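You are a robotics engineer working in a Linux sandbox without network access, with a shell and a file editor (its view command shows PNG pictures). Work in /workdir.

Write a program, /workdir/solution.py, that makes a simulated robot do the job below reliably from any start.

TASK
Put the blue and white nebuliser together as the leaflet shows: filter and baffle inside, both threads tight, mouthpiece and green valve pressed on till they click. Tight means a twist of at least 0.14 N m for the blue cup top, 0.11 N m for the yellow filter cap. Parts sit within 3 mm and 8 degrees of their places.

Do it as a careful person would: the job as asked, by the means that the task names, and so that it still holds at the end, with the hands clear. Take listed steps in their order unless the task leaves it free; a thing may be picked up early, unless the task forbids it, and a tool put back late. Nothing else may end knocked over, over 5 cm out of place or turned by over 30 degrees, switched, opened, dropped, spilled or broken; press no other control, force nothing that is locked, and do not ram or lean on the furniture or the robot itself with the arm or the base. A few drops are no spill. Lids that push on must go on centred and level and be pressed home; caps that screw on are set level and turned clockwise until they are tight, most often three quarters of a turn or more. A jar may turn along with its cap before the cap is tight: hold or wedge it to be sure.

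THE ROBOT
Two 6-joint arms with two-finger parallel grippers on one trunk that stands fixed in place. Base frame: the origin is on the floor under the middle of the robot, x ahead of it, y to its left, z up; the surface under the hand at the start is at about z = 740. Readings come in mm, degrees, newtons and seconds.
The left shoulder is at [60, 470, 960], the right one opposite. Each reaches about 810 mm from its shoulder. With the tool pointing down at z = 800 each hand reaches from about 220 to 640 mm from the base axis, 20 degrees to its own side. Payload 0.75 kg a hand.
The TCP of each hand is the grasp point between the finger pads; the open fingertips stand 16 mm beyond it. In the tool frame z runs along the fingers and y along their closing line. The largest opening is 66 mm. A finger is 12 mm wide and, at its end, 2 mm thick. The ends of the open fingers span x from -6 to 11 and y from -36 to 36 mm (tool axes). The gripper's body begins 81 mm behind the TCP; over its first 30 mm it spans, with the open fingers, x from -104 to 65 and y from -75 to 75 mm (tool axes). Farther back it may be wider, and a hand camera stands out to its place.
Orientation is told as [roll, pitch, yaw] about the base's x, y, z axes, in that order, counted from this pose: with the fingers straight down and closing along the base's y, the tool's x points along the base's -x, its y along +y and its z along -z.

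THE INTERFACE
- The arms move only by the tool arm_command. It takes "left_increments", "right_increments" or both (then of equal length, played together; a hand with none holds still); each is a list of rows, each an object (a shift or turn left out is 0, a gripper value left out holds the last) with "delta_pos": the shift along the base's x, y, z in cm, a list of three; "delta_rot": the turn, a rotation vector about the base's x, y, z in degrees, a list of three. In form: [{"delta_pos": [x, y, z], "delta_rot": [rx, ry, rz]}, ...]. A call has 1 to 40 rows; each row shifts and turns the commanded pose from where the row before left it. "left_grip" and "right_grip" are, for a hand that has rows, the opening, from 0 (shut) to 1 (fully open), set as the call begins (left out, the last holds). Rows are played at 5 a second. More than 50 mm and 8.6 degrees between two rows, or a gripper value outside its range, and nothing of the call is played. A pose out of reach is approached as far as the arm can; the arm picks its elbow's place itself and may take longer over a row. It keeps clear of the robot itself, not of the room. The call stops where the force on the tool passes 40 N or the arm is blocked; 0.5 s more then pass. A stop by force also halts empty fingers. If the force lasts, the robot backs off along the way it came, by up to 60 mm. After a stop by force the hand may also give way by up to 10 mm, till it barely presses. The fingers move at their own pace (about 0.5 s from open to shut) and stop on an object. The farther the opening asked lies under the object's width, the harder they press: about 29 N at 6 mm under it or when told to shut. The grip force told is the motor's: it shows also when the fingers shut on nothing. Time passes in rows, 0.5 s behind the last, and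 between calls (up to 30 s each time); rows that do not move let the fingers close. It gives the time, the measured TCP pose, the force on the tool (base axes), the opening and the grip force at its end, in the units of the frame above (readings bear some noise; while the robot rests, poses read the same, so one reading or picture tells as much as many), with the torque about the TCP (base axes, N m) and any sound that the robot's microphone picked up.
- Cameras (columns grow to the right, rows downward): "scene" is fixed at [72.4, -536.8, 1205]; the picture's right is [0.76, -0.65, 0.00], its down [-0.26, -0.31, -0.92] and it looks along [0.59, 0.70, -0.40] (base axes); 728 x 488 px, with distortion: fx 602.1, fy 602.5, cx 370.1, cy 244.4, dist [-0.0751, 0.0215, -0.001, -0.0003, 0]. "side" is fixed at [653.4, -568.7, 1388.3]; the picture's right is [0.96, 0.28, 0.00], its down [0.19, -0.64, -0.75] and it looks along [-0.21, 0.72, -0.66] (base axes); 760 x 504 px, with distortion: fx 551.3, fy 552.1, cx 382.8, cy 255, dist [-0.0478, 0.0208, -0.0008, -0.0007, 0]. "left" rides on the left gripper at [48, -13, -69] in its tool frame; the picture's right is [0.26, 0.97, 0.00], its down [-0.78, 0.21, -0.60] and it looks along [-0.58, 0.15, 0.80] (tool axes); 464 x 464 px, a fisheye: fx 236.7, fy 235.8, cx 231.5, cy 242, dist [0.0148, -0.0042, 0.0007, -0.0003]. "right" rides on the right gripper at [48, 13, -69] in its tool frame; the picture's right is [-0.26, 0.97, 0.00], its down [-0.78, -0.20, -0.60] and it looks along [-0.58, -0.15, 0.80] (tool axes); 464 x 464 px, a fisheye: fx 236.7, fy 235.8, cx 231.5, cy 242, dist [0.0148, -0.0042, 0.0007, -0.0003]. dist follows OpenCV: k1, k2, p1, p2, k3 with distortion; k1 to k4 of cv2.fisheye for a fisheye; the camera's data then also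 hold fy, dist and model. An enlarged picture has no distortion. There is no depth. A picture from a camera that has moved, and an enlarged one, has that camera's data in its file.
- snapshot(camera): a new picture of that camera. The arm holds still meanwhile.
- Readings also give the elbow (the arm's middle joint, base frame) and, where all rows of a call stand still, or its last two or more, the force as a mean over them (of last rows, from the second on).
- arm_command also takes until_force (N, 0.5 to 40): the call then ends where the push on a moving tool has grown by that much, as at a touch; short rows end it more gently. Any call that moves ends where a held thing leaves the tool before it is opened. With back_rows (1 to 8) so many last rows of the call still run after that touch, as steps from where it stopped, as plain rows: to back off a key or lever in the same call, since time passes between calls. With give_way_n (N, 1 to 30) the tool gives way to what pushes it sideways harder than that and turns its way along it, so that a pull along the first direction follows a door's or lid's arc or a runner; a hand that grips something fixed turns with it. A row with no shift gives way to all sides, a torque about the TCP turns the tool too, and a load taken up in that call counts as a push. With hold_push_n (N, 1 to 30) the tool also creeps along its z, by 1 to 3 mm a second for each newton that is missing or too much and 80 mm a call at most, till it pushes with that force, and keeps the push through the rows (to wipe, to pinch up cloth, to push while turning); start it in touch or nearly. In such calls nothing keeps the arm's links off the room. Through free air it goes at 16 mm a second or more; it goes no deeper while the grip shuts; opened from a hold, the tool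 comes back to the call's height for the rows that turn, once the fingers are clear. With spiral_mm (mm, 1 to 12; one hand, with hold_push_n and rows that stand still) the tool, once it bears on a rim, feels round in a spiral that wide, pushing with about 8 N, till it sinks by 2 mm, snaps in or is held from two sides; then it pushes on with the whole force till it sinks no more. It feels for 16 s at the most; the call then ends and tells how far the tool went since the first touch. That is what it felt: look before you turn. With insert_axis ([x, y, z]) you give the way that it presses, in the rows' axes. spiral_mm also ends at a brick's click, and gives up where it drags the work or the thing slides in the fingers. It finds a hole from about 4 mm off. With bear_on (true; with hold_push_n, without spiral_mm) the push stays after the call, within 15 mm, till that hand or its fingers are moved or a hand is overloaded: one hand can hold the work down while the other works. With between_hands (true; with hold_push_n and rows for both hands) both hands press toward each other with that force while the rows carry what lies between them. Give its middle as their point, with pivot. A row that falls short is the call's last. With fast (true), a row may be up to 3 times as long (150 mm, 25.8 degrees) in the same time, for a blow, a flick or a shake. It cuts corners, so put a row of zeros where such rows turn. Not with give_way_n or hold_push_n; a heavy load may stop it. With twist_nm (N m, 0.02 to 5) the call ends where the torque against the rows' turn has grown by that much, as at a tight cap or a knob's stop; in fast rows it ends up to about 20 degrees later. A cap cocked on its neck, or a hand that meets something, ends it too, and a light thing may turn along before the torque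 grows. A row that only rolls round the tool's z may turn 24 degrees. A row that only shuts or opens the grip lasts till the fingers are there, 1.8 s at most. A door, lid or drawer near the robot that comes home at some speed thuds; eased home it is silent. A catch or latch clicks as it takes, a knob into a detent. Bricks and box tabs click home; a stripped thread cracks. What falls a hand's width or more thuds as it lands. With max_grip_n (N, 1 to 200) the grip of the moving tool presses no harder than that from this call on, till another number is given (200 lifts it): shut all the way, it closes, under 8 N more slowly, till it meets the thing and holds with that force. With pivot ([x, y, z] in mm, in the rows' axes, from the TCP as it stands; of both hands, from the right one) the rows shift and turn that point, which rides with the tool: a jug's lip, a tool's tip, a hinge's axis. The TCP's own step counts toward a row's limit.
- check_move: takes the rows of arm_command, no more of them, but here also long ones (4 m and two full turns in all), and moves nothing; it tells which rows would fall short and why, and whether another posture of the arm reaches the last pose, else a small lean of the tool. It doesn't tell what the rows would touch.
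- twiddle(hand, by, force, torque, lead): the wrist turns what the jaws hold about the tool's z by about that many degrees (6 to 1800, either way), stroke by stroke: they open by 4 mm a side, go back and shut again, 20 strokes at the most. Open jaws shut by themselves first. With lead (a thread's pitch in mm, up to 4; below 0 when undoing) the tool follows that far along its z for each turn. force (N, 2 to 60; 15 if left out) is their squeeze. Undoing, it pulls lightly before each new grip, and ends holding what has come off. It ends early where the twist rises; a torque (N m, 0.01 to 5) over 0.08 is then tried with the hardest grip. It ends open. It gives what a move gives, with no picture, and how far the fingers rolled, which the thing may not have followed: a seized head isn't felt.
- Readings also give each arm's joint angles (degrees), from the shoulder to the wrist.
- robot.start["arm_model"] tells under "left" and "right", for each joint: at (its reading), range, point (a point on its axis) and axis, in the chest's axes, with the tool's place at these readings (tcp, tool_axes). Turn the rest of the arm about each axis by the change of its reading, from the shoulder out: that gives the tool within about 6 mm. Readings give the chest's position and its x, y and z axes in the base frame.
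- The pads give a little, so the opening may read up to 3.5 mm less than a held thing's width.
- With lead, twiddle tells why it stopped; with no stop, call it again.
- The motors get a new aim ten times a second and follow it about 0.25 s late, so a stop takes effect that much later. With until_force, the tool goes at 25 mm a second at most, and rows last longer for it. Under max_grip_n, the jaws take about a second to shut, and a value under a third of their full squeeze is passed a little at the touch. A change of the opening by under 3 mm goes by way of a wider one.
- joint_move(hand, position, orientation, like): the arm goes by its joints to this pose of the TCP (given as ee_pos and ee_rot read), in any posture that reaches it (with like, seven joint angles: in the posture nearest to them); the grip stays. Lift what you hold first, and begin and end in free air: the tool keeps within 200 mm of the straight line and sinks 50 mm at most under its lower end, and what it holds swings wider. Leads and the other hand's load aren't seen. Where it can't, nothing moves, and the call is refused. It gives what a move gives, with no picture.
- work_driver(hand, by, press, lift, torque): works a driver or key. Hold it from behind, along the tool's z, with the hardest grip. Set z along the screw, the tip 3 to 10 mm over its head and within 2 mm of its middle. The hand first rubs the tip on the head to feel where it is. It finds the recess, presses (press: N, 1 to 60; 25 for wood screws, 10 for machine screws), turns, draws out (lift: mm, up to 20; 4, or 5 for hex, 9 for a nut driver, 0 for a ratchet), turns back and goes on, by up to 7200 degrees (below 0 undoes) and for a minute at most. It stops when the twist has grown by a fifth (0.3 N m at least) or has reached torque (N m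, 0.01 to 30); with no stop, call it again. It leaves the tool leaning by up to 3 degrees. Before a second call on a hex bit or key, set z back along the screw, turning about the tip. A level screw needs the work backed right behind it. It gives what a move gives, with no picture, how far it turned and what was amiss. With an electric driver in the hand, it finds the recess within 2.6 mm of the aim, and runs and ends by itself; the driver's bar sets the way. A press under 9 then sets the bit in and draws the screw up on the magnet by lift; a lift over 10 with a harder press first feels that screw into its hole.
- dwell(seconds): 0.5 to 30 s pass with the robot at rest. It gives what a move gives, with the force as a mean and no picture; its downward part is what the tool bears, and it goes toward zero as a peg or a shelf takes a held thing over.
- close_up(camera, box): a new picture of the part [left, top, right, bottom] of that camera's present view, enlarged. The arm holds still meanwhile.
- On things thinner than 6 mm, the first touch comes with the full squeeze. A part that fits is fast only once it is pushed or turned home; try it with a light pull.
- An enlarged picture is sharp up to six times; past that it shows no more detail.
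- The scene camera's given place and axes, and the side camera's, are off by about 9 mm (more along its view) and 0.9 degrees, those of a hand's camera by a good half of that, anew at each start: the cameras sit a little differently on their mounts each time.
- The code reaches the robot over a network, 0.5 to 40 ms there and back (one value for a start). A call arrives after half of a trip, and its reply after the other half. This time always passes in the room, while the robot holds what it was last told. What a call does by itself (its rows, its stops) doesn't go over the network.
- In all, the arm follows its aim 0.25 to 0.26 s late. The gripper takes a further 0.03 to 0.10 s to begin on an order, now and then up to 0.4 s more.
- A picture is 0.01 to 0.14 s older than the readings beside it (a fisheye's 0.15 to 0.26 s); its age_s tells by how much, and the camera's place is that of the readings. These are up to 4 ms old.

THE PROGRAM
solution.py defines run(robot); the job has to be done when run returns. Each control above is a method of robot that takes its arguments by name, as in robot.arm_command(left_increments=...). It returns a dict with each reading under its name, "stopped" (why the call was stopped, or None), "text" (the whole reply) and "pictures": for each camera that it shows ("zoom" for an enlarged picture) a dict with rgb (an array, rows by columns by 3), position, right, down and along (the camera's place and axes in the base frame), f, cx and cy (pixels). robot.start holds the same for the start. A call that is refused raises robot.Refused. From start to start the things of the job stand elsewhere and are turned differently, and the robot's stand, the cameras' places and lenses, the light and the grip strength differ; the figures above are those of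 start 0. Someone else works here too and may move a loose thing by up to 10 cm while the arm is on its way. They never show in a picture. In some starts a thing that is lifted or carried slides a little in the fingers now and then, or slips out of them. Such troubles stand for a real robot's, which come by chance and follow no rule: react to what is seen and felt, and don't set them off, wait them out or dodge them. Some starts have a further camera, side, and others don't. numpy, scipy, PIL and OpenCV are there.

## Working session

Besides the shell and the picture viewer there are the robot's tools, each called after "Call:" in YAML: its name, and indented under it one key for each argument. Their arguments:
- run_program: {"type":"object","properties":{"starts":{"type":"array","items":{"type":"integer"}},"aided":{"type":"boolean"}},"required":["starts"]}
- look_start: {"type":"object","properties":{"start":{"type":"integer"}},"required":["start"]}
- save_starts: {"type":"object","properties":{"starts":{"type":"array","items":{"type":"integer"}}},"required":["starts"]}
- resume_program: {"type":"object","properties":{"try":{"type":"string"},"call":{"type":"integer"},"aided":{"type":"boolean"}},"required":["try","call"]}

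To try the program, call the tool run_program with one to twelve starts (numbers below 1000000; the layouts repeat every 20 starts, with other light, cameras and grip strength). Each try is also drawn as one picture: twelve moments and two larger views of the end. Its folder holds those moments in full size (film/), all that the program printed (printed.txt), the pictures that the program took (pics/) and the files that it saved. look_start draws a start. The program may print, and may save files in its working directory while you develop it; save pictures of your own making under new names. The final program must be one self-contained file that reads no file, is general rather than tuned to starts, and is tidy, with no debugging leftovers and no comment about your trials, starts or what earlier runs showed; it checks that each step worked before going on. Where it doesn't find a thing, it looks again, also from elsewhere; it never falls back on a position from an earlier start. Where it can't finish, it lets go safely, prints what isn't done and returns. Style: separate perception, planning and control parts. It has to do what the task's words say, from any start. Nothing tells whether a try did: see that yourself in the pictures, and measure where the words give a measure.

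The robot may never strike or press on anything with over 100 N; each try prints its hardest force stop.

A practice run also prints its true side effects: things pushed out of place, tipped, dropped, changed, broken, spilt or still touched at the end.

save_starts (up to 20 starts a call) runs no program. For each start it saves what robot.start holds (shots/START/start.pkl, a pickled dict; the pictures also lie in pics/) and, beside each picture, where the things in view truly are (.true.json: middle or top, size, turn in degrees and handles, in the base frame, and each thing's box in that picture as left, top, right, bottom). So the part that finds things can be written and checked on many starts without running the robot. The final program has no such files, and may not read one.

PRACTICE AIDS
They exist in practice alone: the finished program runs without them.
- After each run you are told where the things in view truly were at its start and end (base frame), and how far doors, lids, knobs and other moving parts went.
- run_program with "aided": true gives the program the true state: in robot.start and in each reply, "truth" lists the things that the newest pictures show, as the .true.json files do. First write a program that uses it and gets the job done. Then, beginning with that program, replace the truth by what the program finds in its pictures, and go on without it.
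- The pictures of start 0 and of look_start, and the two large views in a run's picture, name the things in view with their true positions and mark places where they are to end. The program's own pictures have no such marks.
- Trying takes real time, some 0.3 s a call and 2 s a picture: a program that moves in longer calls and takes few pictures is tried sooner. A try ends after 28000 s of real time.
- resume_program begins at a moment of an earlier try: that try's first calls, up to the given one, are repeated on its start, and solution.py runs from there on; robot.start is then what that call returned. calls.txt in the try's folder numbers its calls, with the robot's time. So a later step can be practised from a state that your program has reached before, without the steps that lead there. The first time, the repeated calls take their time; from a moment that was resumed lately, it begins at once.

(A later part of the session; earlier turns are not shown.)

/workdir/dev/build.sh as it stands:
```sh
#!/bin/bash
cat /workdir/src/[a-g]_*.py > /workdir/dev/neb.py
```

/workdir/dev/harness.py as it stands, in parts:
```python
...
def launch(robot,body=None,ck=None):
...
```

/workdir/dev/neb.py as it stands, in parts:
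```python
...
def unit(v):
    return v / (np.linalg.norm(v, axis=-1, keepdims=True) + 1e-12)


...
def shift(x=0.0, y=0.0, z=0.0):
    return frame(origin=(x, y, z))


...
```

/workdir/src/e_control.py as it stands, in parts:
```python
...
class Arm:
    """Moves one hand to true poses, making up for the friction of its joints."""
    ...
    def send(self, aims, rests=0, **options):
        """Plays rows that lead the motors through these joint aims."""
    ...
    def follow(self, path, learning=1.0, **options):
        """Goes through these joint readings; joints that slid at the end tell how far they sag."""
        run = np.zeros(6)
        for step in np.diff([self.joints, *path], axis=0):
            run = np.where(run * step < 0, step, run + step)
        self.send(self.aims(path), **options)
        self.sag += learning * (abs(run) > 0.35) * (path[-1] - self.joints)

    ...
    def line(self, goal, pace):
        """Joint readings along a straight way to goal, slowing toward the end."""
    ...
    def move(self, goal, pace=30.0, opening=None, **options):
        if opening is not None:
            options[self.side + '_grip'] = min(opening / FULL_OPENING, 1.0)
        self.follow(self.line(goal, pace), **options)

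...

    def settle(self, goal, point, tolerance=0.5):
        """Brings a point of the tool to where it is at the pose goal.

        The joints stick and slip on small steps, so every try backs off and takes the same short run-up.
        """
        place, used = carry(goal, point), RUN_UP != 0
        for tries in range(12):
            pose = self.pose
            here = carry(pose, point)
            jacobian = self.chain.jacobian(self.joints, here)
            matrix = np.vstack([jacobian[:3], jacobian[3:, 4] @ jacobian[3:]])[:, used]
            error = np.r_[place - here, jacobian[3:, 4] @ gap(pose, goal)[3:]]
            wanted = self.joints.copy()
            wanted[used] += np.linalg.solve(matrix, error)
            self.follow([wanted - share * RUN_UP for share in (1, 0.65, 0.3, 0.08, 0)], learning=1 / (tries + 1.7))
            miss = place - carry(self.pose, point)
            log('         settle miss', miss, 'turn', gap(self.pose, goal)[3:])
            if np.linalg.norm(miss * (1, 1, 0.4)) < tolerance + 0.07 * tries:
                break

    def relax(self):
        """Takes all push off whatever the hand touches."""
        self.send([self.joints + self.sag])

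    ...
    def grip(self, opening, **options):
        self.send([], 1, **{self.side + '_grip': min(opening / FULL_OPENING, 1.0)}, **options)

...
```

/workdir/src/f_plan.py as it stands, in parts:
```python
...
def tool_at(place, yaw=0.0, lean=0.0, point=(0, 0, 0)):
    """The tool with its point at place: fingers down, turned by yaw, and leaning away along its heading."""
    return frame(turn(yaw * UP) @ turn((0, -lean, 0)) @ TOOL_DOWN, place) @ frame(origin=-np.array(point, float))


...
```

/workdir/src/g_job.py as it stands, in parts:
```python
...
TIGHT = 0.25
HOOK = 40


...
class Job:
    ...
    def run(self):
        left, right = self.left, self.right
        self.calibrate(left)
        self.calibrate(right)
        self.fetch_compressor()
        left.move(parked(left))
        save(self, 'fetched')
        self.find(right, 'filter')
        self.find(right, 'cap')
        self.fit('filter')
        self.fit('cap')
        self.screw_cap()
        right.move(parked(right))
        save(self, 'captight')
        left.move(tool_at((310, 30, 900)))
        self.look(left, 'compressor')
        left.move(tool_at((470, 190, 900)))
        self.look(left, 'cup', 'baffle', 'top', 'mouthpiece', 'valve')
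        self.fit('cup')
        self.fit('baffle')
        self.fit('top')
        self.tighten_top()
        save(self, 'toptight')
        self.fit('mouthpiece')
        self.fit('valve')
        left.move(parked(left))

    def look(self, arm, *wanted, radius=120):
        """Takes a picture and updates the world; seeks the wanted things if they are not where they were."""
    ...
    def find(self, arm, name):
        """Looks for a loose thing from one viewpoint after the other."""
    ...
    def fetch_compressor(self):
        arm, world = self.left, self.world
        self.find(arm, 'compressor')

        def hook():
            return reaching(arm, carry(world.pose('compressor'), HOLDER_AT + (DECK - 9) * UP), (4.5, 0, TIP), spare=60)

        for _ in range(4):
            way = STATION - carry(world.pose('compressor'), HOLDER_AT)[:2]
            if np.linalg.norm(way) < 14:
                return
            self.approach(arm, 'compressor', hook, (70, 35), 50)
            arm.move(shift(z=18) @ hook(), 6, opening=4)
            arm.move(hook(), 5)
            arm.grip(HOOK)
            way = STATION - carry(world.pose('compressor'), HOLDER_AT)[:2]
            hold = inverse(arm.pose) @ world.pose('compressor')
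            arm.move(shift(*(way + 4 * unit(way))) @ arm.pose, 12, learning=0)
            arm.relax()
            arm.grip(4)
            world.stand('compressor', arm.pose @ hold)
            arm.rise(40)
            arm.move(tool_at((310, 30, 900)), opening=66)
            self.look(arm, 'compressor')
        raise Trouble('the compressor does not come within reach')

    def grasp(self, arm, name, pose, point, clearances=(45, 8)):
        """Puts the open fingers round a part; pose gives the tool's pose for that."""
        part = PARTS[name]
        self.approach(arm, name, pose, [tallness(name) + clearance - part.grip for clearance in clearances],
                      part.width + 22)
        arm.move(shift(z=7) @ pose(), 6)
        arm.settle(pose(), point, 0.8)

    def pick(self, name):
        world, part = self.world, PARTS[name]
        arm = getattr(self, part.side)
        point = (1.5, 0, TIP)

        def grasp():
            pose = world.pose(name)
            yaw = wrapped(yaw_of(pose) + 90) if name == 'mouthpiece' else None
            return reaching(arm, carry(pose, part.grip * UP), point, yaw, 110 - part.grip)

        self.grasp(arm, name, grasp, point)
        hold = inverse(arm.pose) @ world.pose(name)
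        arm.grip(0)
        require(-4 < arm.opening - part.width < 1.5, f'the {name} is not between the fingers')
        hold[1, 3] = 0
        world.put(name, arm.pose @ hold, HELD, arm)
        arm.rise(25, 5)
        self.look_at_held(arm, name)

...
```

```bash
cd /workdir; cut -c1-200 runs/032_start1/log.txt | sed -n 8,62p; grep -v '^  #' runs/032_start5/log.txt | grep -v LOOK | cut -c1-200 | head -20
```

```text
LOOK #10 left ('compressor',) 2.1s err [-0.1 -0.  -0.1  3.6 -1.7 -0.   0.   0.1 -0.2  0.   0.   0.   0.   0.   0. ]
     +compressor sh 0.74 sc 0.88 [511.6 -39.4 740. ] yaw -68.9  TRUE [518. -23. 740.] yaw -66.0 tilt 0
  #11 14.9 l 11 [508.0, 9.9, 876.7] [3.8, -22.4, -49.0] F [0.3, -0.4, 0.7] T [0.1, 0.02, 0.01] w 50.1 0.2 {'left_grip': 0.76} 
  #12 15.6 l 1 [508.1, 9.8, 876.7] [3.8, -22.4, -49.0] F [1.3, -1.0, 1.5] T [0.12, 0.05, 0.0] w 50.1 0.1  
LOOK #13 left ('compressor',) 0.1s err [-0.3 -0.2  0.   3.7 -1.5  2.4  0.   0.1 -0.7 -0.3  0.   0.1 -0.   0.  -0. ]
     +compressor sh 0.79 sc 0.90 [515.2 -32.1 740. ] yaw -66.4  TRUE [518. -23. 740.] yaw -66.0 tilt 0
  #14 17.4 l 5 [506.5, 16.0, 840.1] [5.1, -20.0, -51.0] F [-1.8, 2.9, 0.9] T [-0.06, -0.09, 0.02] w 50.1 0.1 {'left_grip': 0.76} 
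  #15 18.1 l 1 [506.2, 16.2, 839.4] [5.1, -19.9, -51.0] F [-0.6, 1.4, 0.2] T [-0.03, -0.02, 0.01] w 50.1 0.0  
LOOK #16 left ('compressor',) 0.1s err [-0.3 -0.2  0.   3.7 -1.7  2.4  0.   0.1 -0.9 -0.1  0.  -0.   0.  -0.1  0. ]
     +compressor sh 0.84 sc 0.88 [515.6 -32.4 740. ] yaw -66.3  TRUE [518. -23. 740.] yaw -66.0 tilt 0
  #17 19.7 l 5 [505.6, 16.5, 820.4] [5.0, -19.0, -51.6] F [-3.2, 3.3, -0.1] T [0.08, 0.05, 0.02] w 3.9 0.0 {'left_grip': 0.06} 
  #18 21.2 l 5 [507.4, 13.0, 810.7] [4.6, -20.3, -51.3] F [0.3, 0.8, 1.6] T [0.11, 0.07, -0.02] w 3.9 0.0  
  #19 26.7 l 1 [509.1, 14.3, 810.8] [4.5, -20.4, -51.1] F [-0.9, 2.2, 6.0] T [0.11, -0.02, 0.02] w 19.5 0.1 {'left_grip': 0.61} 
  #20 30.9 l 18 [352.9, 20.9, 813.6] [4.7, -21.9, -48.9] F [7.7, -4.6, -5.0] T [0.08, -0.01, 0.21] w 21.6 0.1  
  #21 31.6 l 1 [352.7, 20.7, 813.6] [4.6, -21.9, -48.8] F [0.7, 2.4, -2.8] T [0.05, -0.07, 0.05] w 21.6 0.1  
  #22 32.7 l 1 [353.3, 18.4, 816.4] [4.5, -22.0, -48.8] F [-0.7, 2.0, -0.8] T [-0.09, -0.06, -0.01] w 3.3 0.0 {'left_grip': 0.06} 
  #23 34.5 l 6 [354.4, 16.7, 857.9] [4.6, -22.3, -48.7] F [0.3, -0.5, -2.6] T [-0.08, -0.04, -0.01] w 3.3 0.0  
  #24 37.6 l 13 [313.5, 38.3, 898.4] [3.4, -1.7, -3.6] F [-1.5, 3.4, -1.1] T [-0.06, -0.07, -0.05] w 66.0 0.1 {'left_grip': 1.0} 
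  #25 38.3 l 1 [313.6, 38.3, 898.5] [3.4, -1.7, -3.6] F [-1.9, 3.5, -0.6] T [-0.05, -0.08, -0.03] w 66.0 0.0  
LOOK #26 left ('compressor',) 0.1s err [-0.4 -0.3  0.1  3.5 -1.7  2.5  0.   0.  -1.4 -0.  -0.   0.2 -0.1 -0.1 -0. ]
     +compressor sh 0.77 sc 0.90 [361.4 -22.6 740. ] yaw -62.4  TRUE [364. -15. 740.] yaw -62.0 tilt 0
  #27 41.6 l 13 [359.0, 22.0, 878.9] [3.7, 2.2, -61.0] F [-2.9, 5.0, -0.1] T [-0.03, 0.0, 0.01] w 50.1 0.0 {'left_grip': 0.76} 
  #28 42.3 l 1 [359.1, 21.9, 878.9] [3.7, 2.2, -61.0] F [-2.6, 4.1, 0.8] T [-0.02, 0.02, 0.01] w 50.1 0.1  
LOOK #29 left ('compressor',) 0.1s err [-0.4 -0.3  0.2  3.6 -1.7  2.6 -0.   0.  -1.3 -0.1 -0.3 -0.1  0.1 -0.   0. ]
     +compressor sh 0.88 sc 0.93 [362.2 -21.5 740. ] yaw -62.1  TRUE [364. -15. 740.] yaw -62.0 tilt 0
  #30 43.9 l 5 [359.3, 21.1, 844.2] [3.7, 1.8, -61.0] F [1.0, -1.0, 0.6] T [0.06, 0.06, 0.0] w 50.1 0.0 {'left_grip': 0.76} 
  #31 44.6 l 1 [359.3, 21.1, 844.0] [3.7, 1.8, -61.0] F [0.4, -1.0, 0.9] T [0.09, 0.05, 0.02] w 50.1 0.0  
LOOK #32 left ('compressor',) 0.1s err [-0.4 -0.4  0.2  3.7 -1.7  2.6 -0.   0.  -1.4 -0.1 -0.1 -0.1  0.1 -0.   0. ]
     +compressor sh 0.84 sc 0.93 [361.8 -21.6 740. ] yaw -62.1  TRUE [364. -15. 740.] yaw -62.0 tilt 0
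  #33 46.2 l 5 [358.2, 22.3, 825.7] [3.6, 2.0, -61.6] F [0.5, -1.0, 1.2] T [0.1, 0.03, 0.01] w 4.5 0.0 {'left_grip': 0.06} 
  #34 48.0 l 6 [358.4, 21.2, 806.9] [3.5, 2.3, -61.8] F [-0.8, 1.2, 1.8] T [0.08, 0.06, 0.0] w 4.5 0.0  
  #35 53.5 l 1 [357.8, 20.5, 807.2] [3.4, 2.2, -61.6] F [-1.4, 0.5, 7.1] T [0.05, 0.04, -0.03] w 13.5 0.0 {'left_grip': 0.61} 
  #36 55.0 l 5 [357.7, 21.0, 807.4] [4.2, 2.1, -60.0] F [8.1, -2.0, -0.9] T [0.14, -0.09, -0.05] w 14.4 0.1  
  #37 55.7 l 1 [357.7, 21.2, 808.1] [4.3, 2.4, -59.7] F [-6.0, 8.4, -2.3] T [-0.18, -0.05, 0.08] w 15.9 0.1  
  #38 56.6 l 1 [360.0, 17.9, 812.5] [4.3, 1.8, -60.3] F [-1.9, 4.5, 0.8] T [-0.09, -0.03, 0.03] w 3.6 0.1 {'left_grip': 0.06} 
  #39 58.3 l 6 [359.9, 18.8, 850.6] [4.4, 1.8, -59.9] F [-0.3, -1.3, -2.6] T [-0.09, -0.06, -0.04] w 3.6 0.2  
  #40 61.7 l 14 [317.1, 38.5, 904.1] [3.6, -2.1, -4.1] F [2.5, -4.4, -0.7] T [0.06, 0.01, -0.03] w 66.0 0.1 {'left_grip': 1.0} 
  #41 62.4 l 1 [317.1, 38.5, 904.2] [3.6, -2.1, -4.1] F [2.9, -4.1, -0.7] T [-0.02, -0.02, 0.02] w 66.0 0.0  
LOOK #42 left ('compressor',) 0.1s err [-0.5 -0.4  0.3  3.6 -1.7  2.6 -0.  -0.  -1.6 -0.  -0.   0.2 -0.1 -0.  -0. ]
     +compressor sh 0.77 sc 0.90 [361.5 -21.8 740. ] yaw -62.5  TRUE [364. -15. 740.] yaw -62.0 tilt 0
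  #43 65.7 l 13 [354.0, 21.9, 875.7] [3.2, 2.8, -60.6] F [-2.0, 1.9, 0.8] T [0.05, 0.09, 0.02] w 50.1 0.1 {'left_grip': 0.76} 
  #44 66.4 l 1 [354.1, 21.9, 875.7] [3.2, 2.8, -60.6] F [-1.6, 2.5, 0.0] T [0.07, 0.08, -0.02] w 50.1 0.0  
LOOK #45 left ('compressor',) 0.1s err [-0.5 -0.5  0.3  3.6 -1.7  2.7 -0.  -0.  -1.7 -0.  -0.3 -0.2  0.1 -0.   0.1]
     +compressor sh 0.88 sc 0.93 [362.6 -20.9 740. ] yaw -62.1  TRUE [364. -15. 740.] yaw -62.0 tilt 0
  #46 68.0 l 5 [359.3, 21.5, 844.2] [3.7, 2.0, -61.4] F [1.3, -1.2, 1.7] T [0.09, 0.08, 0.03] w 50.1 0.1 {'left_grip': 0.76} 
  #47 68.7 l 1 [359.3, 21.6, 843.8] [3.7, 2.0, -61.4] F [0.4, -0.2, 1.3] T [0.06, 0.06, 0.03] w 50.1 0.0  
LOOK #48 left ('compressor',) 0.1s err [-0.5 -0.5  0.3  3.7 -1.7  2.7 -0.  -0.  -1.8 -0.1 -0.1  0.   0.1 -0.   0. ]
     +compressor sh 0.84 sc 0.93 [362.5 -20.9 740. ] yaw -62.1  TRUE [364. -15. 740.] yaw -62.0 tilt 0
  #49 70.3 l 5 [359.0, 20.6, 825.7] [3.4, 2.1, -61.2] F [-0.8, 0.5, 0.8] T [0.15, 0.02, 0.04] w 3.3 0.1 {'left_grip': 0.06} 
  #50 71.8 l 5 [359.2, 20.9, 808.5] [3.5, 1.9, -61.2] F [0.8, -0.2, 0.9] T [0.06, 0.07, 0.03] w 3.3 0.1  
  #51 77.3 l 1 [357.9, 20.4, 808.7] [3.6, 1.9, -61.2] F [0.1, -0.1, 8.3] T [0.03, 0.04, 0.1] w 15.3 0.0 {'left_grip': 0.61} 
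  #52 78.9 l 5 [357.7, 21.1, 808.7] [4.1, 1.5, -59.1] F [9.6, -3.3, -2.7] T [0.17, -0.12, 0.0] w 16.5 0.2  
  #53 79.6 l 1 [357.7, 20.9, 808.8] [4.2, 1.4, -58.9] F [0.4, -1.0, -1.8] T [0.12, 0.07, 0.06] w 16.5 0.1  
  #54 80.5 l 1 [357.7, 20.9, 808.8] [4.2, 1.5, -59.3] F [0.4, -1.5, -0.2] T [0.03, 0.04, 0.03] w 3.3 0.1 {'left_grip': 0.06} 
  #55 82.2 l 6 [357.0, 23.1, 846.9] [4.2, 1.9, -59.1] F [0.4, 0.1, -2.5] T [-0.05, -0.04, 0.01] w 3.3 0.0  
     +compressor sh 0.75 sc 0.88 [540.8 -33.3 740. ] yaw -108.6  TRUE [535. -30. 740.] yaw -107.0 tilt 0
     +compressor sh 0.57 sc 0.93 [541.9 -30.2 740. ] yaw -107.7  TRUE [535. -30. 740.] yaw -107.0 tilt 0
     +compressor sh 0.43 sc 0.91 [542.4 -30.5 740. ] yaw -107.7  TRUE [535. -30. 740.] yaw -107.0 tilt 0
     +compressor sh 0.78 sc 0.90 [344.5 -14.3 740. ] yaw -96.8  TRUE [337. -13. 740.] yaw -97.0 tilt 0
     +compressor sh 0.69 sc 0.94 [344.4 -13.  740. ] yaw -96.9  TRUE [337. -13. 740.] yaw -97.0 tilt 0
     +compressor sh 0.64 sc 0.94 [343.7 -12.9 740. ] yaw -97.0  TRUE [337. -13. 740.] yaw -97.0 tilt 0
     +compressor sh 0.81 sc 0.90 [342.  -16.2 740. ] yaw -96.1  TRUE [335. -16. 740.] yaw -96.0 tilt 0
     +compressor sh 0.70 sc 0.94 [342.1 -15.1 740. ] yaw -96.0  TRUE [335. -16. 740.] yaw -96.0 tilt 0
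     +compressor sh 0.64 sc 0.94 [341.6 -14.9 740. ] yaw -96.1  TRUE [335. -16. 740.] yaw -96.0 tilt 0
     +compressor sh 0.81 sc 0.89 [341.8 -15.2 740. ] yaw -95.9  TRUE [335. -16. 740.] yaw -96.0 tilt 0
     +compressor sh 0.69 sc 0.94 [342.1 -14.3 740. ] yaw -95.9  TRUE [335. -16. 740.] yaw -96.0 tilt 0
     +compressor sh 0.64 sc 0.94 [341.8 -14.3 740. ] yaw -95.9  TRUE [335. -16. 740.] yaw -96.0 tilt 0
     +compressor sh 0.81 sc 0.88 [341.  -13.6 740. ] yaw -95.2  TRUE [334. -15. 740.] yaw -95.0 tilt 0
Traceback (most recent call last):
  File "/workdir/dev/harness.py", line 64, in launch
    body(job) if body else job.run()
    ~~~~^^^^^
  File "solution.py", line 4, in body
    job.calibrate(job.left); job.fetch_compressor()
                             ~~~~~~~~~~~~~~~~~~~~^^
```

```bash
cd /workdir
python3 - <<'E'
s=open('src/e_control.py').read()
s=s.replace('''    def settle(self, goal, point''','''    def haul(self, goal):
        """Draws a load to goal; at the end the aim runs on by as much as the load holds the joints back."""
        path = self.line(goal, 12)
        self.follow(path, learning=0)
        self.send(np.linspace(self.aim, self.aim + path[-1] - self.joints, 5)[1:])
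        self.relax()

    def settle(self, goal, point''')
open('src/e_control.py','w').write(s)
s=open('src/g_job.py').read()
s=s.replace("""            arm.move(shift(*(way + 4 * unit(way))) @ arm.pose, 12, learning=0)
            arm.relax()
""","""            arm.haul(shift(*way) @ arm.pose)
""").replace("arm.grip(HOOK)","arm.grip(40)").replace("HOOK = 40\n","")
s=s.replace("""        left.move(tool_at((470, 190, 900)))
        self.look(left, 'cup', 'baffle', 'top', 'mouthpiece', 'valve')
""","""        left.move(tool_at((470, 190, 900)))
        self.look(left, 'cup', 'baffle', 'top', 'mouthpiece', 'valve')
""")
s=s.replace("""        self.find(right, 'filter')
        self.find(right, 'cap')
""","""        right.move(tool_at((330, -90, 900)))
        self.look(right, 'compressor')
        right.move(tool_at((470, -190, 890)))
        self.look(right, 'filter', 'cap')
""")
s=s.replace("""        self.grasp(arm, name, grasp, point)
        hold""","""        if name not in world.parent:
            self.find(arm, name)
        self.grasp(arm, name, grasp, point)
        hold""")
open('src/g_job.py','w').write(s)
E
sh dev/build.sh
cat > solution.py <<'E'
import sys; sys.path.insert(0,'/workdir/dev')
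from harness import *
def run(robot): launch(robot)
E
```

```text
(no output)
```

Call:
run_program:
  starts: [0,1,2,4,5,6]
  aided: true

```text
start 0: the program ran to its end; ended at 236 s after 129 calls; force stops 0; side effects: none; picture: runs/033_start0/film.png
truly, at the start (base frame, mm): nebuliser compressor middle [524.0, -33.0, 776.0], turned -98.0 degrees; white air filter middle [505.0, -205.0, 756.0], turned -90.0 degrees; medicine cup middle [590.0, 135.0, 775.0], turned -90.0 degrees; orange baffle middle [508.0, 136.0, 769.0], turned -90.0 degrees; yellow filter cap middle [585.0, -205.0, 757.0], turned -90.0 degrees; blue cup top middle [508.0, 229.0, 764.0], turned -90.0 degrees; white mouthpiece middle [585.0, 228.0, 765.0], turned -90.0 degrees; green valve cap middle [550.0, 184.0, 752.0], turned -90.0 degrees; nebuliser parts tray middle [550.0, 184.0, 748.0], turned -90.0 degrees; air filter tray middle [545.0, -205.0, 746.0], turned -90.0 degrees
truly, at the end (base frame, mm): nebuliser compressor middle [305.0, -44.0, 776.0], turned -100.0 degrees; white air filter middle [304.0, -94.0, 814.0], turned -102.0 degrees; medicine cup middle [590.0, 135.0, 775.0], turned -90.0 degrees; orange baffle middle [508.0, 136.0, 769.0], turned -90.0 degrees; yellow filter cap middle [304.0, -94.0, 816.0], turned -104.0 degrees; blue cup top middle [508.0, 229.0, 764.0], turned -90.0 degrees; white mouthpiece middle [585.0, 228.0, 765.0], turned -90.0 degrees; green valve cap middle [550.0, 184.0, 752.0], turned -90.0 degrees; air filter tray middle [544.0, -205.0, 746.0], turned -90.0 degrees; nebuliser parts tray middle [550.0, 184.0, 748.0], turned -90.0 degrees
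neb.Trouble: the cap does not show in its place

start 1: the program ran to its end; ended at 307 s after 136 calls; force stops 0; side effects: none; picture: runs/033_start1/film.png
truly, at the start (base frame, mm): nebuliser compressor middle [518.0, -23.0, 776.0], turned -66.0 degrees; white air filter middle [505.0, -205.0, 756.0], turned -90.0 degrees; medicine cup middle [584.0, 144.0, 775.0], turned -90.0 degrees; orange baffle middle [502.0, 144.0, 769.0], turned -90.0 degrees; yellow filter cap middle [585.0, -205.0, 757.0], turned -90.0 degrees; blue cup top middle [502.0, 237.0, 764.0], turned -90.0 degrees; white mouthpiece middle [579.0, 237.0, 765.0], turned -90.0 degrees; green valve cap middle [544.0, 192.0, 752.0], turned -90.0 degrees; air filter tray middle [545.0, -205.0, 746.0], turned -90.0 degrees; nebuliser parts tray middle [544.0, 192.0, 748.0], turned -90.0 degrees
truly, at the end (base frame, mm): nebuliser compressor middle [351.0, -33.0, 776.0], turned -70.0 degrees; white air filter middle [376.0, -77.0, 814.0], turned -109.0 degrees; medicine cup middle [584.0, 144.0, 775.0], turned -90.0 degrees; orange baffle middle [502.0, 144.0, 769.0], turned -90.0 degrees; yellow filter cap middle [376.0, -77.0, 816.0], turned -106.0 degrees; blue cup top middle [502.0, 237.0, 764.0], turned -90.0 degrees; white mouthpiece middle [579.0, 237.0, 765.0], turned -90.0 degrees; green valve cap middle [544.0, 192.0, 752.0], turned -90.0 degrees; air filter tray middle [545.0, -205.0, 746.0], turned -90.0 degrees; nebuliser parts tray middle [544.0, 192.0, 748.0], turned -90.0 degrees; nebuliser leaflet middle [801.0, 97.0, 873.0], turned -92.0 degrees
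neb.Trouble: the cap does not show in its place

start 2: the program ran to its end; ended at 764 s after 418 calls; force stops 0; side effects: none; picture: runs/033_start2/film.png
truly, at the start (base frame, mm): nebuliser compressor middle [547.0, -27.0, 776.0], turned -105.0 degrees; white air filter middle [505.0, -205.0, 756.0], turned -90.0 degrees; medicine cup middle [588.0, 152.0, 775.0], turned -86.0 degrees; orange baffle middle [506.0, 147.0, 769.0], turned -86.0 degrees; yellow filter cap middle [585.0, -205.0, 757.0], turned -90.0 degrees; blue cup top middle [501.0, 239.0, 764.0], turned -86.0 degrees; white mouthpiece middle [577.0, 244.0, 765.0], turned -86.0 degrees; green valve cap middle [545.0, 197.0, 752.0], turned -86.0 degrees; nebuliser parts tray middle [545.0, 197.0, 748.0], turned -86.0 degrees; air filter tray middle [545.0, -205.0, 746.0], turned -90.0 degrees
truly, at the end (base frame, mm): nebuliser compressor middle [310.0, -33.0, 776.0], turned -105.0 degrees; white air filter middle [304.0, -83.0, 814.0], turned -102.0 degrees; medicine cup middle [328.0, 1.0, 817.0], turned -165.0 degrees; orange baffle middle [328.0, 1.0, 839.0], turned -158.0 degrees; yellow filter cap middle [304.0, -83.0, 816.0], turned -97.0 degrees; blue cup top middle [328.0, 1.0, 858.0], turned 25.0 degrees; white mouthpiece middle [311.0, 6.0, 888.0], turned -106.0 degrees; green valve cap middle [328.0, 1.0, 908.0], turned -51.0 degrees; nebuliser parts tray middle [544.0, 198.0, 748.0], turned -87.0 degrees; air filter tray middle [545.0, -205.0, 746.0], turned -90.0 degrees
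truly, parts that move: baby oil bottle flip lid turns from 0 (shut) to 150 (open) degrees: -0 at the start, -0 to -0 on the way, -0 at the end

start 4: the program ran to its end; ended at 86 s after 61 calls; force stops 0; side effects: neb filter is still touched; picture: runs/033_start4/film.png
truly, at the start (base frame, mm): nebuliser compressor middle [529.0, -17.0, 776.0], turned -104.0 degrees; white air filter middle [505.0, -205.0, 756.0], turned -90.0 degrees; medicine cup middle [585.0, 147.0, 775.0], turned -90.0 degrees; orange baffle middle [503.0, 147.0, 769.0], turned -90.0 degrees; yellow filter cap middle [585.0, -205.0, 757.0], turned -90.0 degrees; blue cup top middle [503.0, 240.0, 764.0], turned -90.0 degrees; white mouthpiece middle [580.0, 240.0, 765.0], turned -90.0 degrees; green valve cap middle [545.0, 195.0, 752.0], turned -90.0 degrees; air filter tray middle [545.0, -205.0, 746.0], turned -90.0 degrees
truly, at the end (base frame, mm): nebuliser compressor middle [321.0, -27.0, 776.0], turned -101.0 degrees; white air filter middle [320.0, -78.0, 849.0], turned -100.0 degrees; medicine cup middle [585.0, 147.0, 775.0], turned -90.0 degrees; orange baffle middle [503.0, 147.0, 769.0], turned -90.0 degrees; yellow filter cap middle [585.0, -205.0, 757.0], turned -90.0 degrees; blue cup top middle [503.0, 240.0, 764.0], turned -90.0 degrees; white mouthpiece middle [580.0, 240.0, 765.0], turned -90.0 degrees; green valve cap middle [545.0, 195.0, 752.0], turned -90.0 degrees; air filter tray middle [545.0, -205.0, 746.0], turned -90.0 degrees; nebuliser parts tray middle [545.0, 195.0, 748.0], turned -90.0 degrees
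neb.Trouble: the filter does not show in the hand

start 5: the program ran to its end; ended at 301 s after 128 calls; force stops 0; side effects: none; picture: runs/033_start5/film.png
truly, at the start (base frame, mm): nebuliser compressor middle [535.0, -30.0, 776.0], turned -107.0 degrees; white air filter middle [505.0, -205.0, 756.0], turned -90.0 degrees; medicine cup middle [585.0, 147.0, 775.0], turned -90.0 degrees; orange baffle middle [503.0, 147.0, 769.0], turned -90.0 degrees; yellow filter cap middle [585.0, -205.0, 757.0], turned -90.0 degrees; blue cup top middle [503.0, 240.0, 764.0], turned -90.0 degrees; white mouthpiece middle [580.0, 240.0, 765.0], turned -90.0 degrees; green valve cap middle [545.0, 195.0, 752.0], turned -90.0 degrees; nebuliser parts tray middle [545.0, 195.0, 748.0], turned -90.0 degrees; air filter tray middle [545.0, -205.0, 746.0], turned -90.0 degrees
truly, at the end (base frame, mm): nebuliser compressor middle [306.0, -37.0, 776.0], turned -108.0 degrees; white air filter middle [298.0, -86.0, 814.0], turned -108.0 degrees; medicine cup middle [585.0, 147.0, 775.0], turned -90.0 degrees; orange baffle middle [503.0, 147.0, 769.0], turned -90.0 degrees; yellow filter cap middle [297.0, -87.0, 816.0], turned -125.0 degrees; blue cup top middle [503.0, 240.0, 764.0], turned -90.0 degrees; white mouthpiece middle [580.0, 240.0, 765.0], turned -90.0 degrees; green valve cap middle [545.0, 195.0, 752.0], turned -90.0 degrees; air filter tray middle [544.0, -205.0, 746.0], turned -90.0 degrees; nebuliser parts tray middle [545.0, 195.0, 748.0], turned -90.0 degrees
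neb.Trouble: the cap does not show in its place

start 6: the program ran to its end; ended at 282 s after 126 calls; force stops 0; side effects: none; picture: runs/033_start6/film.png
truly, at the start (base frame, mm): nebuliser compressor middle [564.0, -37.0, 776.0], turned -81.0 degrees; white air filter middle [505.0, -205.0, 756.0], turned -90.0 degrees; medicine cup middle [585.0, 147.0, 775.0], turned -90.0 degrees; orange baffle middle [503.0, 147.0, 769.0], turned -90.0 degrees; yellow filter cap middle [585.0, -205.0, 757.0], turned -90.0 degrees; blue cup top middle [503.0, 240.0, 764.0], turned -90.0 degrees; white mouthpiece middle [580.0, 240.0, 765.0], turned -90.0 degrees; green valve cap middle [545.0, 195.0, 752.0], turned -90.0 degrees; nebuliser parts tray middle [545.0, 195.0, 748.0], turned -90.0 degrees; air filter tray middle [545.0, -205.0, 746.0], turned -90.0 degrees
truly, at the end (base frame, mm): nebuliser compressor middle [324.0, -37.0, 776.0], turned -75.0 degrees; white air filter middle [344.0, -84.0, 814.0], turned -105.0 degrees; medicine cup middle [585.0, 147.0, 775.0], turned -90.0 degrees; orange baffle middle [503.0, 147.0, 769.0], turned -90.0 degrees; yellow filter cap middle [344.0, -84.0, 816.0], turned 148.0 degrees; blue cup top middle [503.0, 240.0, 764.0], turned -90.0 degrees; white mouthpiece middle [580.0, 240.0, 765.0], turned -90.0 degrees; green valve cap middle [545.0, 195.0, 752.0], turned -90.0 degrees; air filter tray middle [544.0, -205.0, 746.0], turned -90.0 degrees; nebuliser parts tray middle [545.0, 195.0, 748.0], turned -90.0 degrees
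neb.Trouble: the cap does not show in its place
```

```bash
cd /workdir; for s in 0 1 5 6; do echo == $s; grep -v '^  #' runs/033_start$s/log.txt | grep -B9 Traceback | cut -c1-220; done; echo == 4; grep -B14 Traceback runs/033_start4/log.txt | cut -c1-220; cat dev/mont.py
```

```text
== 0
     +cap        sh 1.00 sc 0.75 [310.7 -88.  805.7] yaw -5.5 in compressor [49.9  7.9 65.7] tilt [-0.2  0.5] TRUE [308. -82. 807.] yaw -95.0 tilt 0
CHECKPOINT cap 113
LOOK #116 right ('cap',) 0.1s err [ 1.4  0.2  0.1 -6.4  0.1 -1.4 -0.5  2.4 -1.5 -0.1  0.  -0.1  0.1 -0.  -0. ]
     +compressor sh 0.52 sc 0.93 [308.7 -37.7 740. ] yaw -97.1  TRUE [306. -31. 740.] yaw -97.0 tilt 0
     +cap        sh 1.00 sc 0.84 [310.6 -88.2 805.4] yaw -5.6 in compressor [49.8  8.  65.4] tilt [-0.3  0.9] TRUE [308. -82. 807.] yaw -95.0 tilt 0
         settle miss [ 0.2 -0.2 -0.4] turn [ 0.1  0.4 -0.4]
LOOK #129 right () 0.1s err [ 1.4  0.2  0.1 -6.4  0.1 -1.4 -0.5  2.4 -1.5  0.   0.   0.   0.   0.   0. ]
     -compressor sh 0.57 sc 0.14 [308.7 -37.7 740. ] yaw -97.1  TRUE [305. -44. 740.] yaw -100.0 tilt 0
     -cap        sh 1.00 sc 0.17 [310.5 -88.3 802.3] yaw -5.6 in compressor [50.   8.  62.3] tilt [0. 0.] TRUE [304. -94. 802.] yaw -104.0 tilt 0
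Traceback (most recent call last):
== 1
LOOK #121 right ('cap',) 0.1s err [-0.8 -0.1 -0.3  3.6 -1.9 -0.6 -0.5 -3.6 -0.   0.1  0.2  0.1  0.  -0.  -0. ]
     +compressor sh 0.70 sc 0.93 [361.3 -14.9 740. ] yaw -60.7  TRUE [357. -15. 740.] yaw -61.0 tilt 0
     +cap        sh 1.00 sc 0.88 [392.9 -54.4 805.7] yaw -6.9 in compressor [50.   8.2 65.7] tilt [0.2 0.7] TRUE [388. -55. 807.] yaw -96.0 tilt 0
         settle miss [0.1 1.5 0.6] turn [-0.1 -0.4  0.1]
         settle miss [ 0.4 -0.7 -1.1] turn [-0.2 -0.3  0.2]
         settle miss [ 0.1 -0.3  0.7] turn [-0.3 -0.3  0.2]
LOOK #136 right () 0.1s err [-0.8 -0.1 -0.3  3.6 -1.9 -0.6 -0.5 -3.6 -0.   0.   0.   0.   0.   0.   0. ]
     -compressor sh 0.63 sc 0.07 [361.3 -14.9 740. ] yaw -60.7  TRUE [351. -33. 740.] yaw -70.0 tilt 0
     -cap        sh 0.89 sc 0.14 [392.7 -54.6 802.3] yaw -6.9 in compressor [50.   8.  62.3] tilt [0. 0.] TRUE [376. -77. 802.] yaw -106.0 tilt 0
Traceback (most recent call last):
== 5
     +cap        sh 1.00 sc 0.78 [315.4 -77.9 805.8] yaw -5.6 in compressor [49.9  8.  65.8] tilt [-0.3  0.6] TRUE [310. -76. 807.] yaw -95.0 tilt 0
CHECKPOINT cap 112
LOOK #115 right ('cap',) 0.1s err [ 0.3  0.2 -0.2 -2.1 -1.  -0.5  0.   0.6  0.2  0.   0.2 -0.   0.   0.  -0. ]
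     +compressor sh 0.44 sc 0.93 [318.1 -27.7 740. ] yaw -102.3  TRUE [312. -25. 740.] yaw -102.0 tilt 0
     +cap        sh 1.00 sc 0.85 [315.3 -78.1 805.6] yaw -5.6 in compressor [49.9  8.  65.6] tilt [-0.3  0.8] TRUE [310. -76. 807.] yaw -95.0 tilt 0
         settle miss [ 0.5 -0.4  0.4] turn [-0.3 -0.2 -0.1]
LOOK #128 right () 0.1s err [ 0.3  0.2 -0.2 -2.1 -1.  -0.5  0.   0.6  0.2  0.   0.   0.   0.   0.   0. ]
     -compressor sh 0.50 sc 0.10 [318.1 -27.7 740. ] yaw -102.3  TRUE [306. -37. 740.] yaw -108.0 tilt 0
     -cap        sh 1.00 sc 0.12 [315.3 -78.2 802.3] yaw -5.6 in compressor [50.   8.  62.3] tilt [0. 0.] TRUE [297. -87. 802.] yaw -125.0 tilt 0
Traceback (most recent call last):
== 6
CHECKPOINT cap 112
LOOK #115 right ('cap',) 0.1s err [-0.2  0.2 -0.1 -0.3 -0.2 -1.2  0.5 -1.1  1.  -0.1  0.1 -0.1  0.  -0.1 -0. ]
     +compressor sh 0.65 sc 0.94 [329.6 -35.4 740. ] yaw -72.9  TRUE [327. -33. 740.] yaw -73.0 tilt 0
     +cap        sh 1.00 sc 0.87 [351.7 -80.8 805.6] yaw -6.6 in compressor [49.9  7.8 65.6] tilt [0.  0.7] TRUE [349. -79. 807.] yaw -96.0 tilt 0
         settle miss [ 1.7 -0.3 -0.2] turn [ 0.2 -0.  -0.1]
         settle miss [-0.   0.5  1.4] turn [-0.1 -0.2  0.3]
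LOOK #126 right () 0.1s err [-0.2  0.2 -0.1 -0.3 -0.2 -1.2  0.5 -1.1  1.   0.   0.   0.   0.   0.   0. ]
     -compressor sh 0.52 sc 0.50 [329.6 -35.4 740. ] yaw -72.9  TRUE [324. -37. 740.] yaw -75.0 tilt 0
     -cap        sh 1.00 sc 0.29 [351.9 -80.8 802.3] yaw -6.6 in compressor [50.   8.  62.3] tilt [0. 0.] TRUE [344. -84. 802.] yaw 148.0 tilt 0
Traceback (most recent call last):
== 4
  #52 74.8 r 7 [505.1, -209.1, 773.3] [1.2, 2.5, 30.5] F [-1.9, -1.8, 0.0] T [0.01, -0.06, 0.02] w 38.0 0.1  
         settle miss [0.1 0.4 1.8] turn [ 0.2 -0.   0. ]
  #53 75.7 r 1 [505.0, -208.6, 773.2] [1.3, 2.4, 30.4] F [0.5, 0.0, 0.8] T [-0.11, 0.1, 0.04] w 14.5 32.6 {'right_grip': 0.0} 
  #54 77.7 r 7 [505.7, -208.6, 798.9] [1.2, 2.4, 30.3] F [0.9, -0.1, -2.6] T [0.1, -0.11, -0.04] w 14.5 33.1  
  #55 78.4 r 1 [505.8, -208.5, 799.2] [1.2, 2.4, 30.3] F [0.8, 0.9, -2.4] T [0.07, -0.09, 0.0] w 14.5 33.4  
LOOK #56 right () 0.2s err [ 0.7  0.1  0.1 -1.5 -2.5  1.2 -0.6  1.  -0.5 -0.   0.  -0.  -0.  -0.  -0. ]
     +filter     sh 0.36 sc 0.56 [ 510.6 -203.1  769.8] yaw -0.2 in right [ 1.1  0.  27.3] tilt [-0.5  0.3] TRUE [ 506. -205.  770.] yaw -90.0 tilt 0
  #57 80.8 r 8 [486.8, -197.1, 874.1] [1.1, 2.8, 29.6] F [0.7, 0.7, -1.8] T [0.02, -0.06, 0.02] w 14.5 33.5  
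  #58 82.7 r 7 [421.2, -149.8, 869.0] [1.0, 2.2, 25.8] F [4.3, 2.5, -1.5] T [0.01, 0.08, -0.03] w 14.5 32.2  
  #59 84.9 r 8 [321.7, -84.8, 867.3] [0.0, 2.1, 20.0] F [2.5, 3.9, 0.2] T [-0.02, 0.05, 0.01] w 14.5 32.9  
  #60 85.6 r 1 [321.6, -84.8, 867.4] [0.0, 2.1, 20.0] F [3.4, 3.1, -0.8] T [-0.05, 0.01, -0.02] w 14.5 32.8  
LOOK #61 right ('compressor',) 0.2s err [ 0.7  0.1  0.1 -1.6 -2.6  1.2 -0.6  0.9 -1.   0.   0.1  0.2 -0.  -0.   0. ]
     +compressor sh 0.60 sc 0.93 [325.5 -25.5 740. ] yaw -100.3  TRUE [321. -27. 740.] yaw -101.0 tilt 0
     -filter     sh 0.36 sc 0.43 [324.4 -76.6 837.5] yaw -10.5 in right [ 1.1  0.  27.3] tilt [-0.5  0.3] TRUE [320. -78. 837.] yaw -100.0 tilt 1
Traceback (most recent call last):
import sys
from PIL import Image, ImageDraw
out=sys.argv[1]; cols=int(sys.argv[2]); fs=sys.argv[3:]
ims=[Image.open(f).convert('RGB') for f in fs]
w=max(i.width for i in ims); h=max(i.height for i in ims)
W=Image.new('RGB',(w*cols,h*((len(ims)+cols-1)//cols)))
for j,i in enumerate(ims):
    ImageDraw.Draw(i).text((2,2),fs[j].split('/')[-1],fill=(255,0,0))
    W.paste(i,((j%cols)*w,(j//cols)*h))
W.save(out)
```

```bash
cd /workdir; grep -B16 Traceback runs/033_start1/log.txt | cut -c1-420; python3 dev/mont.py /tmp/m.jpg 2 runs/033_start4/ov/056.jpg runs/033_start4/ov/061.jpg
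```

```text
         settle miss [ 0.4 -0.7 -1.1] turn [-0.2 -0.3  0.2]
  #125 164.8 r 7 [393.0, -59.5, 827.1] [-3.7, 0.3, 21.2] F [1.0, 0.3, 1.6] T [-0.1, 0.05, -0.02] w 53.7 0.1  
         settle miss [ 0.1 -0.3  0.7] turn [-0.3 -0.3  0.2]
  #126 165.5 r 1 [392.7, -59.2, 826.9] [-3.7, 0.4, 21.5] F [0.8, 1.5, -1.6] T [-0.11, 0.01, -0.02] w 53.7 0.0  
  #127 242.7 r twiddle [390.5, -58.8, 817.1] [0.4, -3.7, -95.0] F [1.7, 4.0, 0.3] T [-0.07, 0.01, 0.0] w 66.0 0.0 {'hand': 'right', 'by': 900, 'lead': 2.0, 'torque': 0.25} ['fingers rolled: 601.0', 'strokes: 7']
  #128 295.6 r twiddle [411.5, -78.9, 819.5] [-4.0, 0.5, 20.1] F [-0.4, -2.0, 0.5] T [0.01, -0.09, 0.0] w 0.0 4.9 {'hand': 'right', 'by': 900, 'lead': 2.0, 'torque': 0.25} ['fingers rolled: 307.0', 'strokes: 3', 'stopped: the grip shut on nothing']
  #129 297.6 r twiddle [411.5, -78.9, 819.5] [-4.0, 0.5, 20.1] F [-1.3, -1.4, 0.2] T [0.03, -0.07, 0.02] w 0.0 4.7 {'hand': 'right', 'by': 900, 'lead': 2.0, 'torque': 0.25} ['fingers rolled: 0.0', 'strokes: 0', 'stopped: the jaws are shut, and hold nothing']
  #130 299.7 r twiddle [411.5, -78.9, 819.4] [-4.0, 0.5, 20.1] F [-1.5, -1.6, 0.1] T [0.02, 0.0, 0.01] w 0.0 4.5 {'hand': 'right', 'by': 900, 'lead': 2.0, 'torque': 0.25} ['fingers rolled: 0.0', 'strokes: 0', 'stopped: the jaws are shut, and hold nothing']
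  #131 301.7 r twiddle [411.5, -78.9, 819.4] [-4.0, 0.5, 20.1] F [-1.2, -0.3, 0.2] T [0.03, -0.02, 0.01] w 0.0 4.4 {'hand': 'right', 'by': 900, 'lead': 2.0, 'torque': 0.25} ['fingers rolled: 0.0', 'strokes: 0', 'stopped: the jaws are shut, and hold nothing']
  #132 302.6 r 1 [411.8, -78.3, 819.1] [-3.9, 0.3, 20.2] F [1.9, 2.3, 0.3] T [-0.07, 0.06, 0.02] w 48.0 0.0 {'right_grip': 0.73} 
  #133 305.1 r 10 [409.9, -81.0, 857.7] [-4.3, 0.8, 19.9] F [1.1, 0.2, -2.3] T [0.12, -0.01, -0.05] w 48.0 0.1  
  #134 305.9 r joint_move [409.9, -80.9, 858.2] [-4.3, 0.8, 20.2] F [2.9, 2.1, -1.4] T [-0.09, 0.0, 0.0] w 48.0 0.0 {'hand': 'right', 'position': [412.40735318281395, -75.40377042845469, 877.5000066923037], 'orientation': [-2.7924777637678204, -1.2438991842907239, 20.374591929959625], 'like': [49.36169673119839, 40.202070126334114, 0.0, 64.02921188735797, -3.1176244021360904, 76.09662371196185, 29.732441130565434]} 
  #135 306.6 r 1 [410.0, -80.5, 858.3] [-4.3, 0.8, 20.2] F [1.6, 2.0, -1.5] T [-0.05, -0.02, -0.02] w 48.0 0.0  
LOOK #136 right () 0.1s err [-0.8 -0.1 -0.3  3.6 -1.9 -0.6 -0.5 -3.6 -0.   0.   0.   0.   0.   0.   0. ]
     -compressor sh 0.63 sc 0.07 [361.3 -14.9 740. ] yaw -60.7  TRUE [351. -33. 740.] yaw -70.0 tilt 0
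     -cap        sh 0.89 sc 0.14 [392.7 -54.6 802.3] yaw -6.9 in compressor [50.   8.  62.3] tilt [0. 0.] TRUE [376. -77. 802.] yaw -106.0 tilt 0
Traceback (most recent call last):
```

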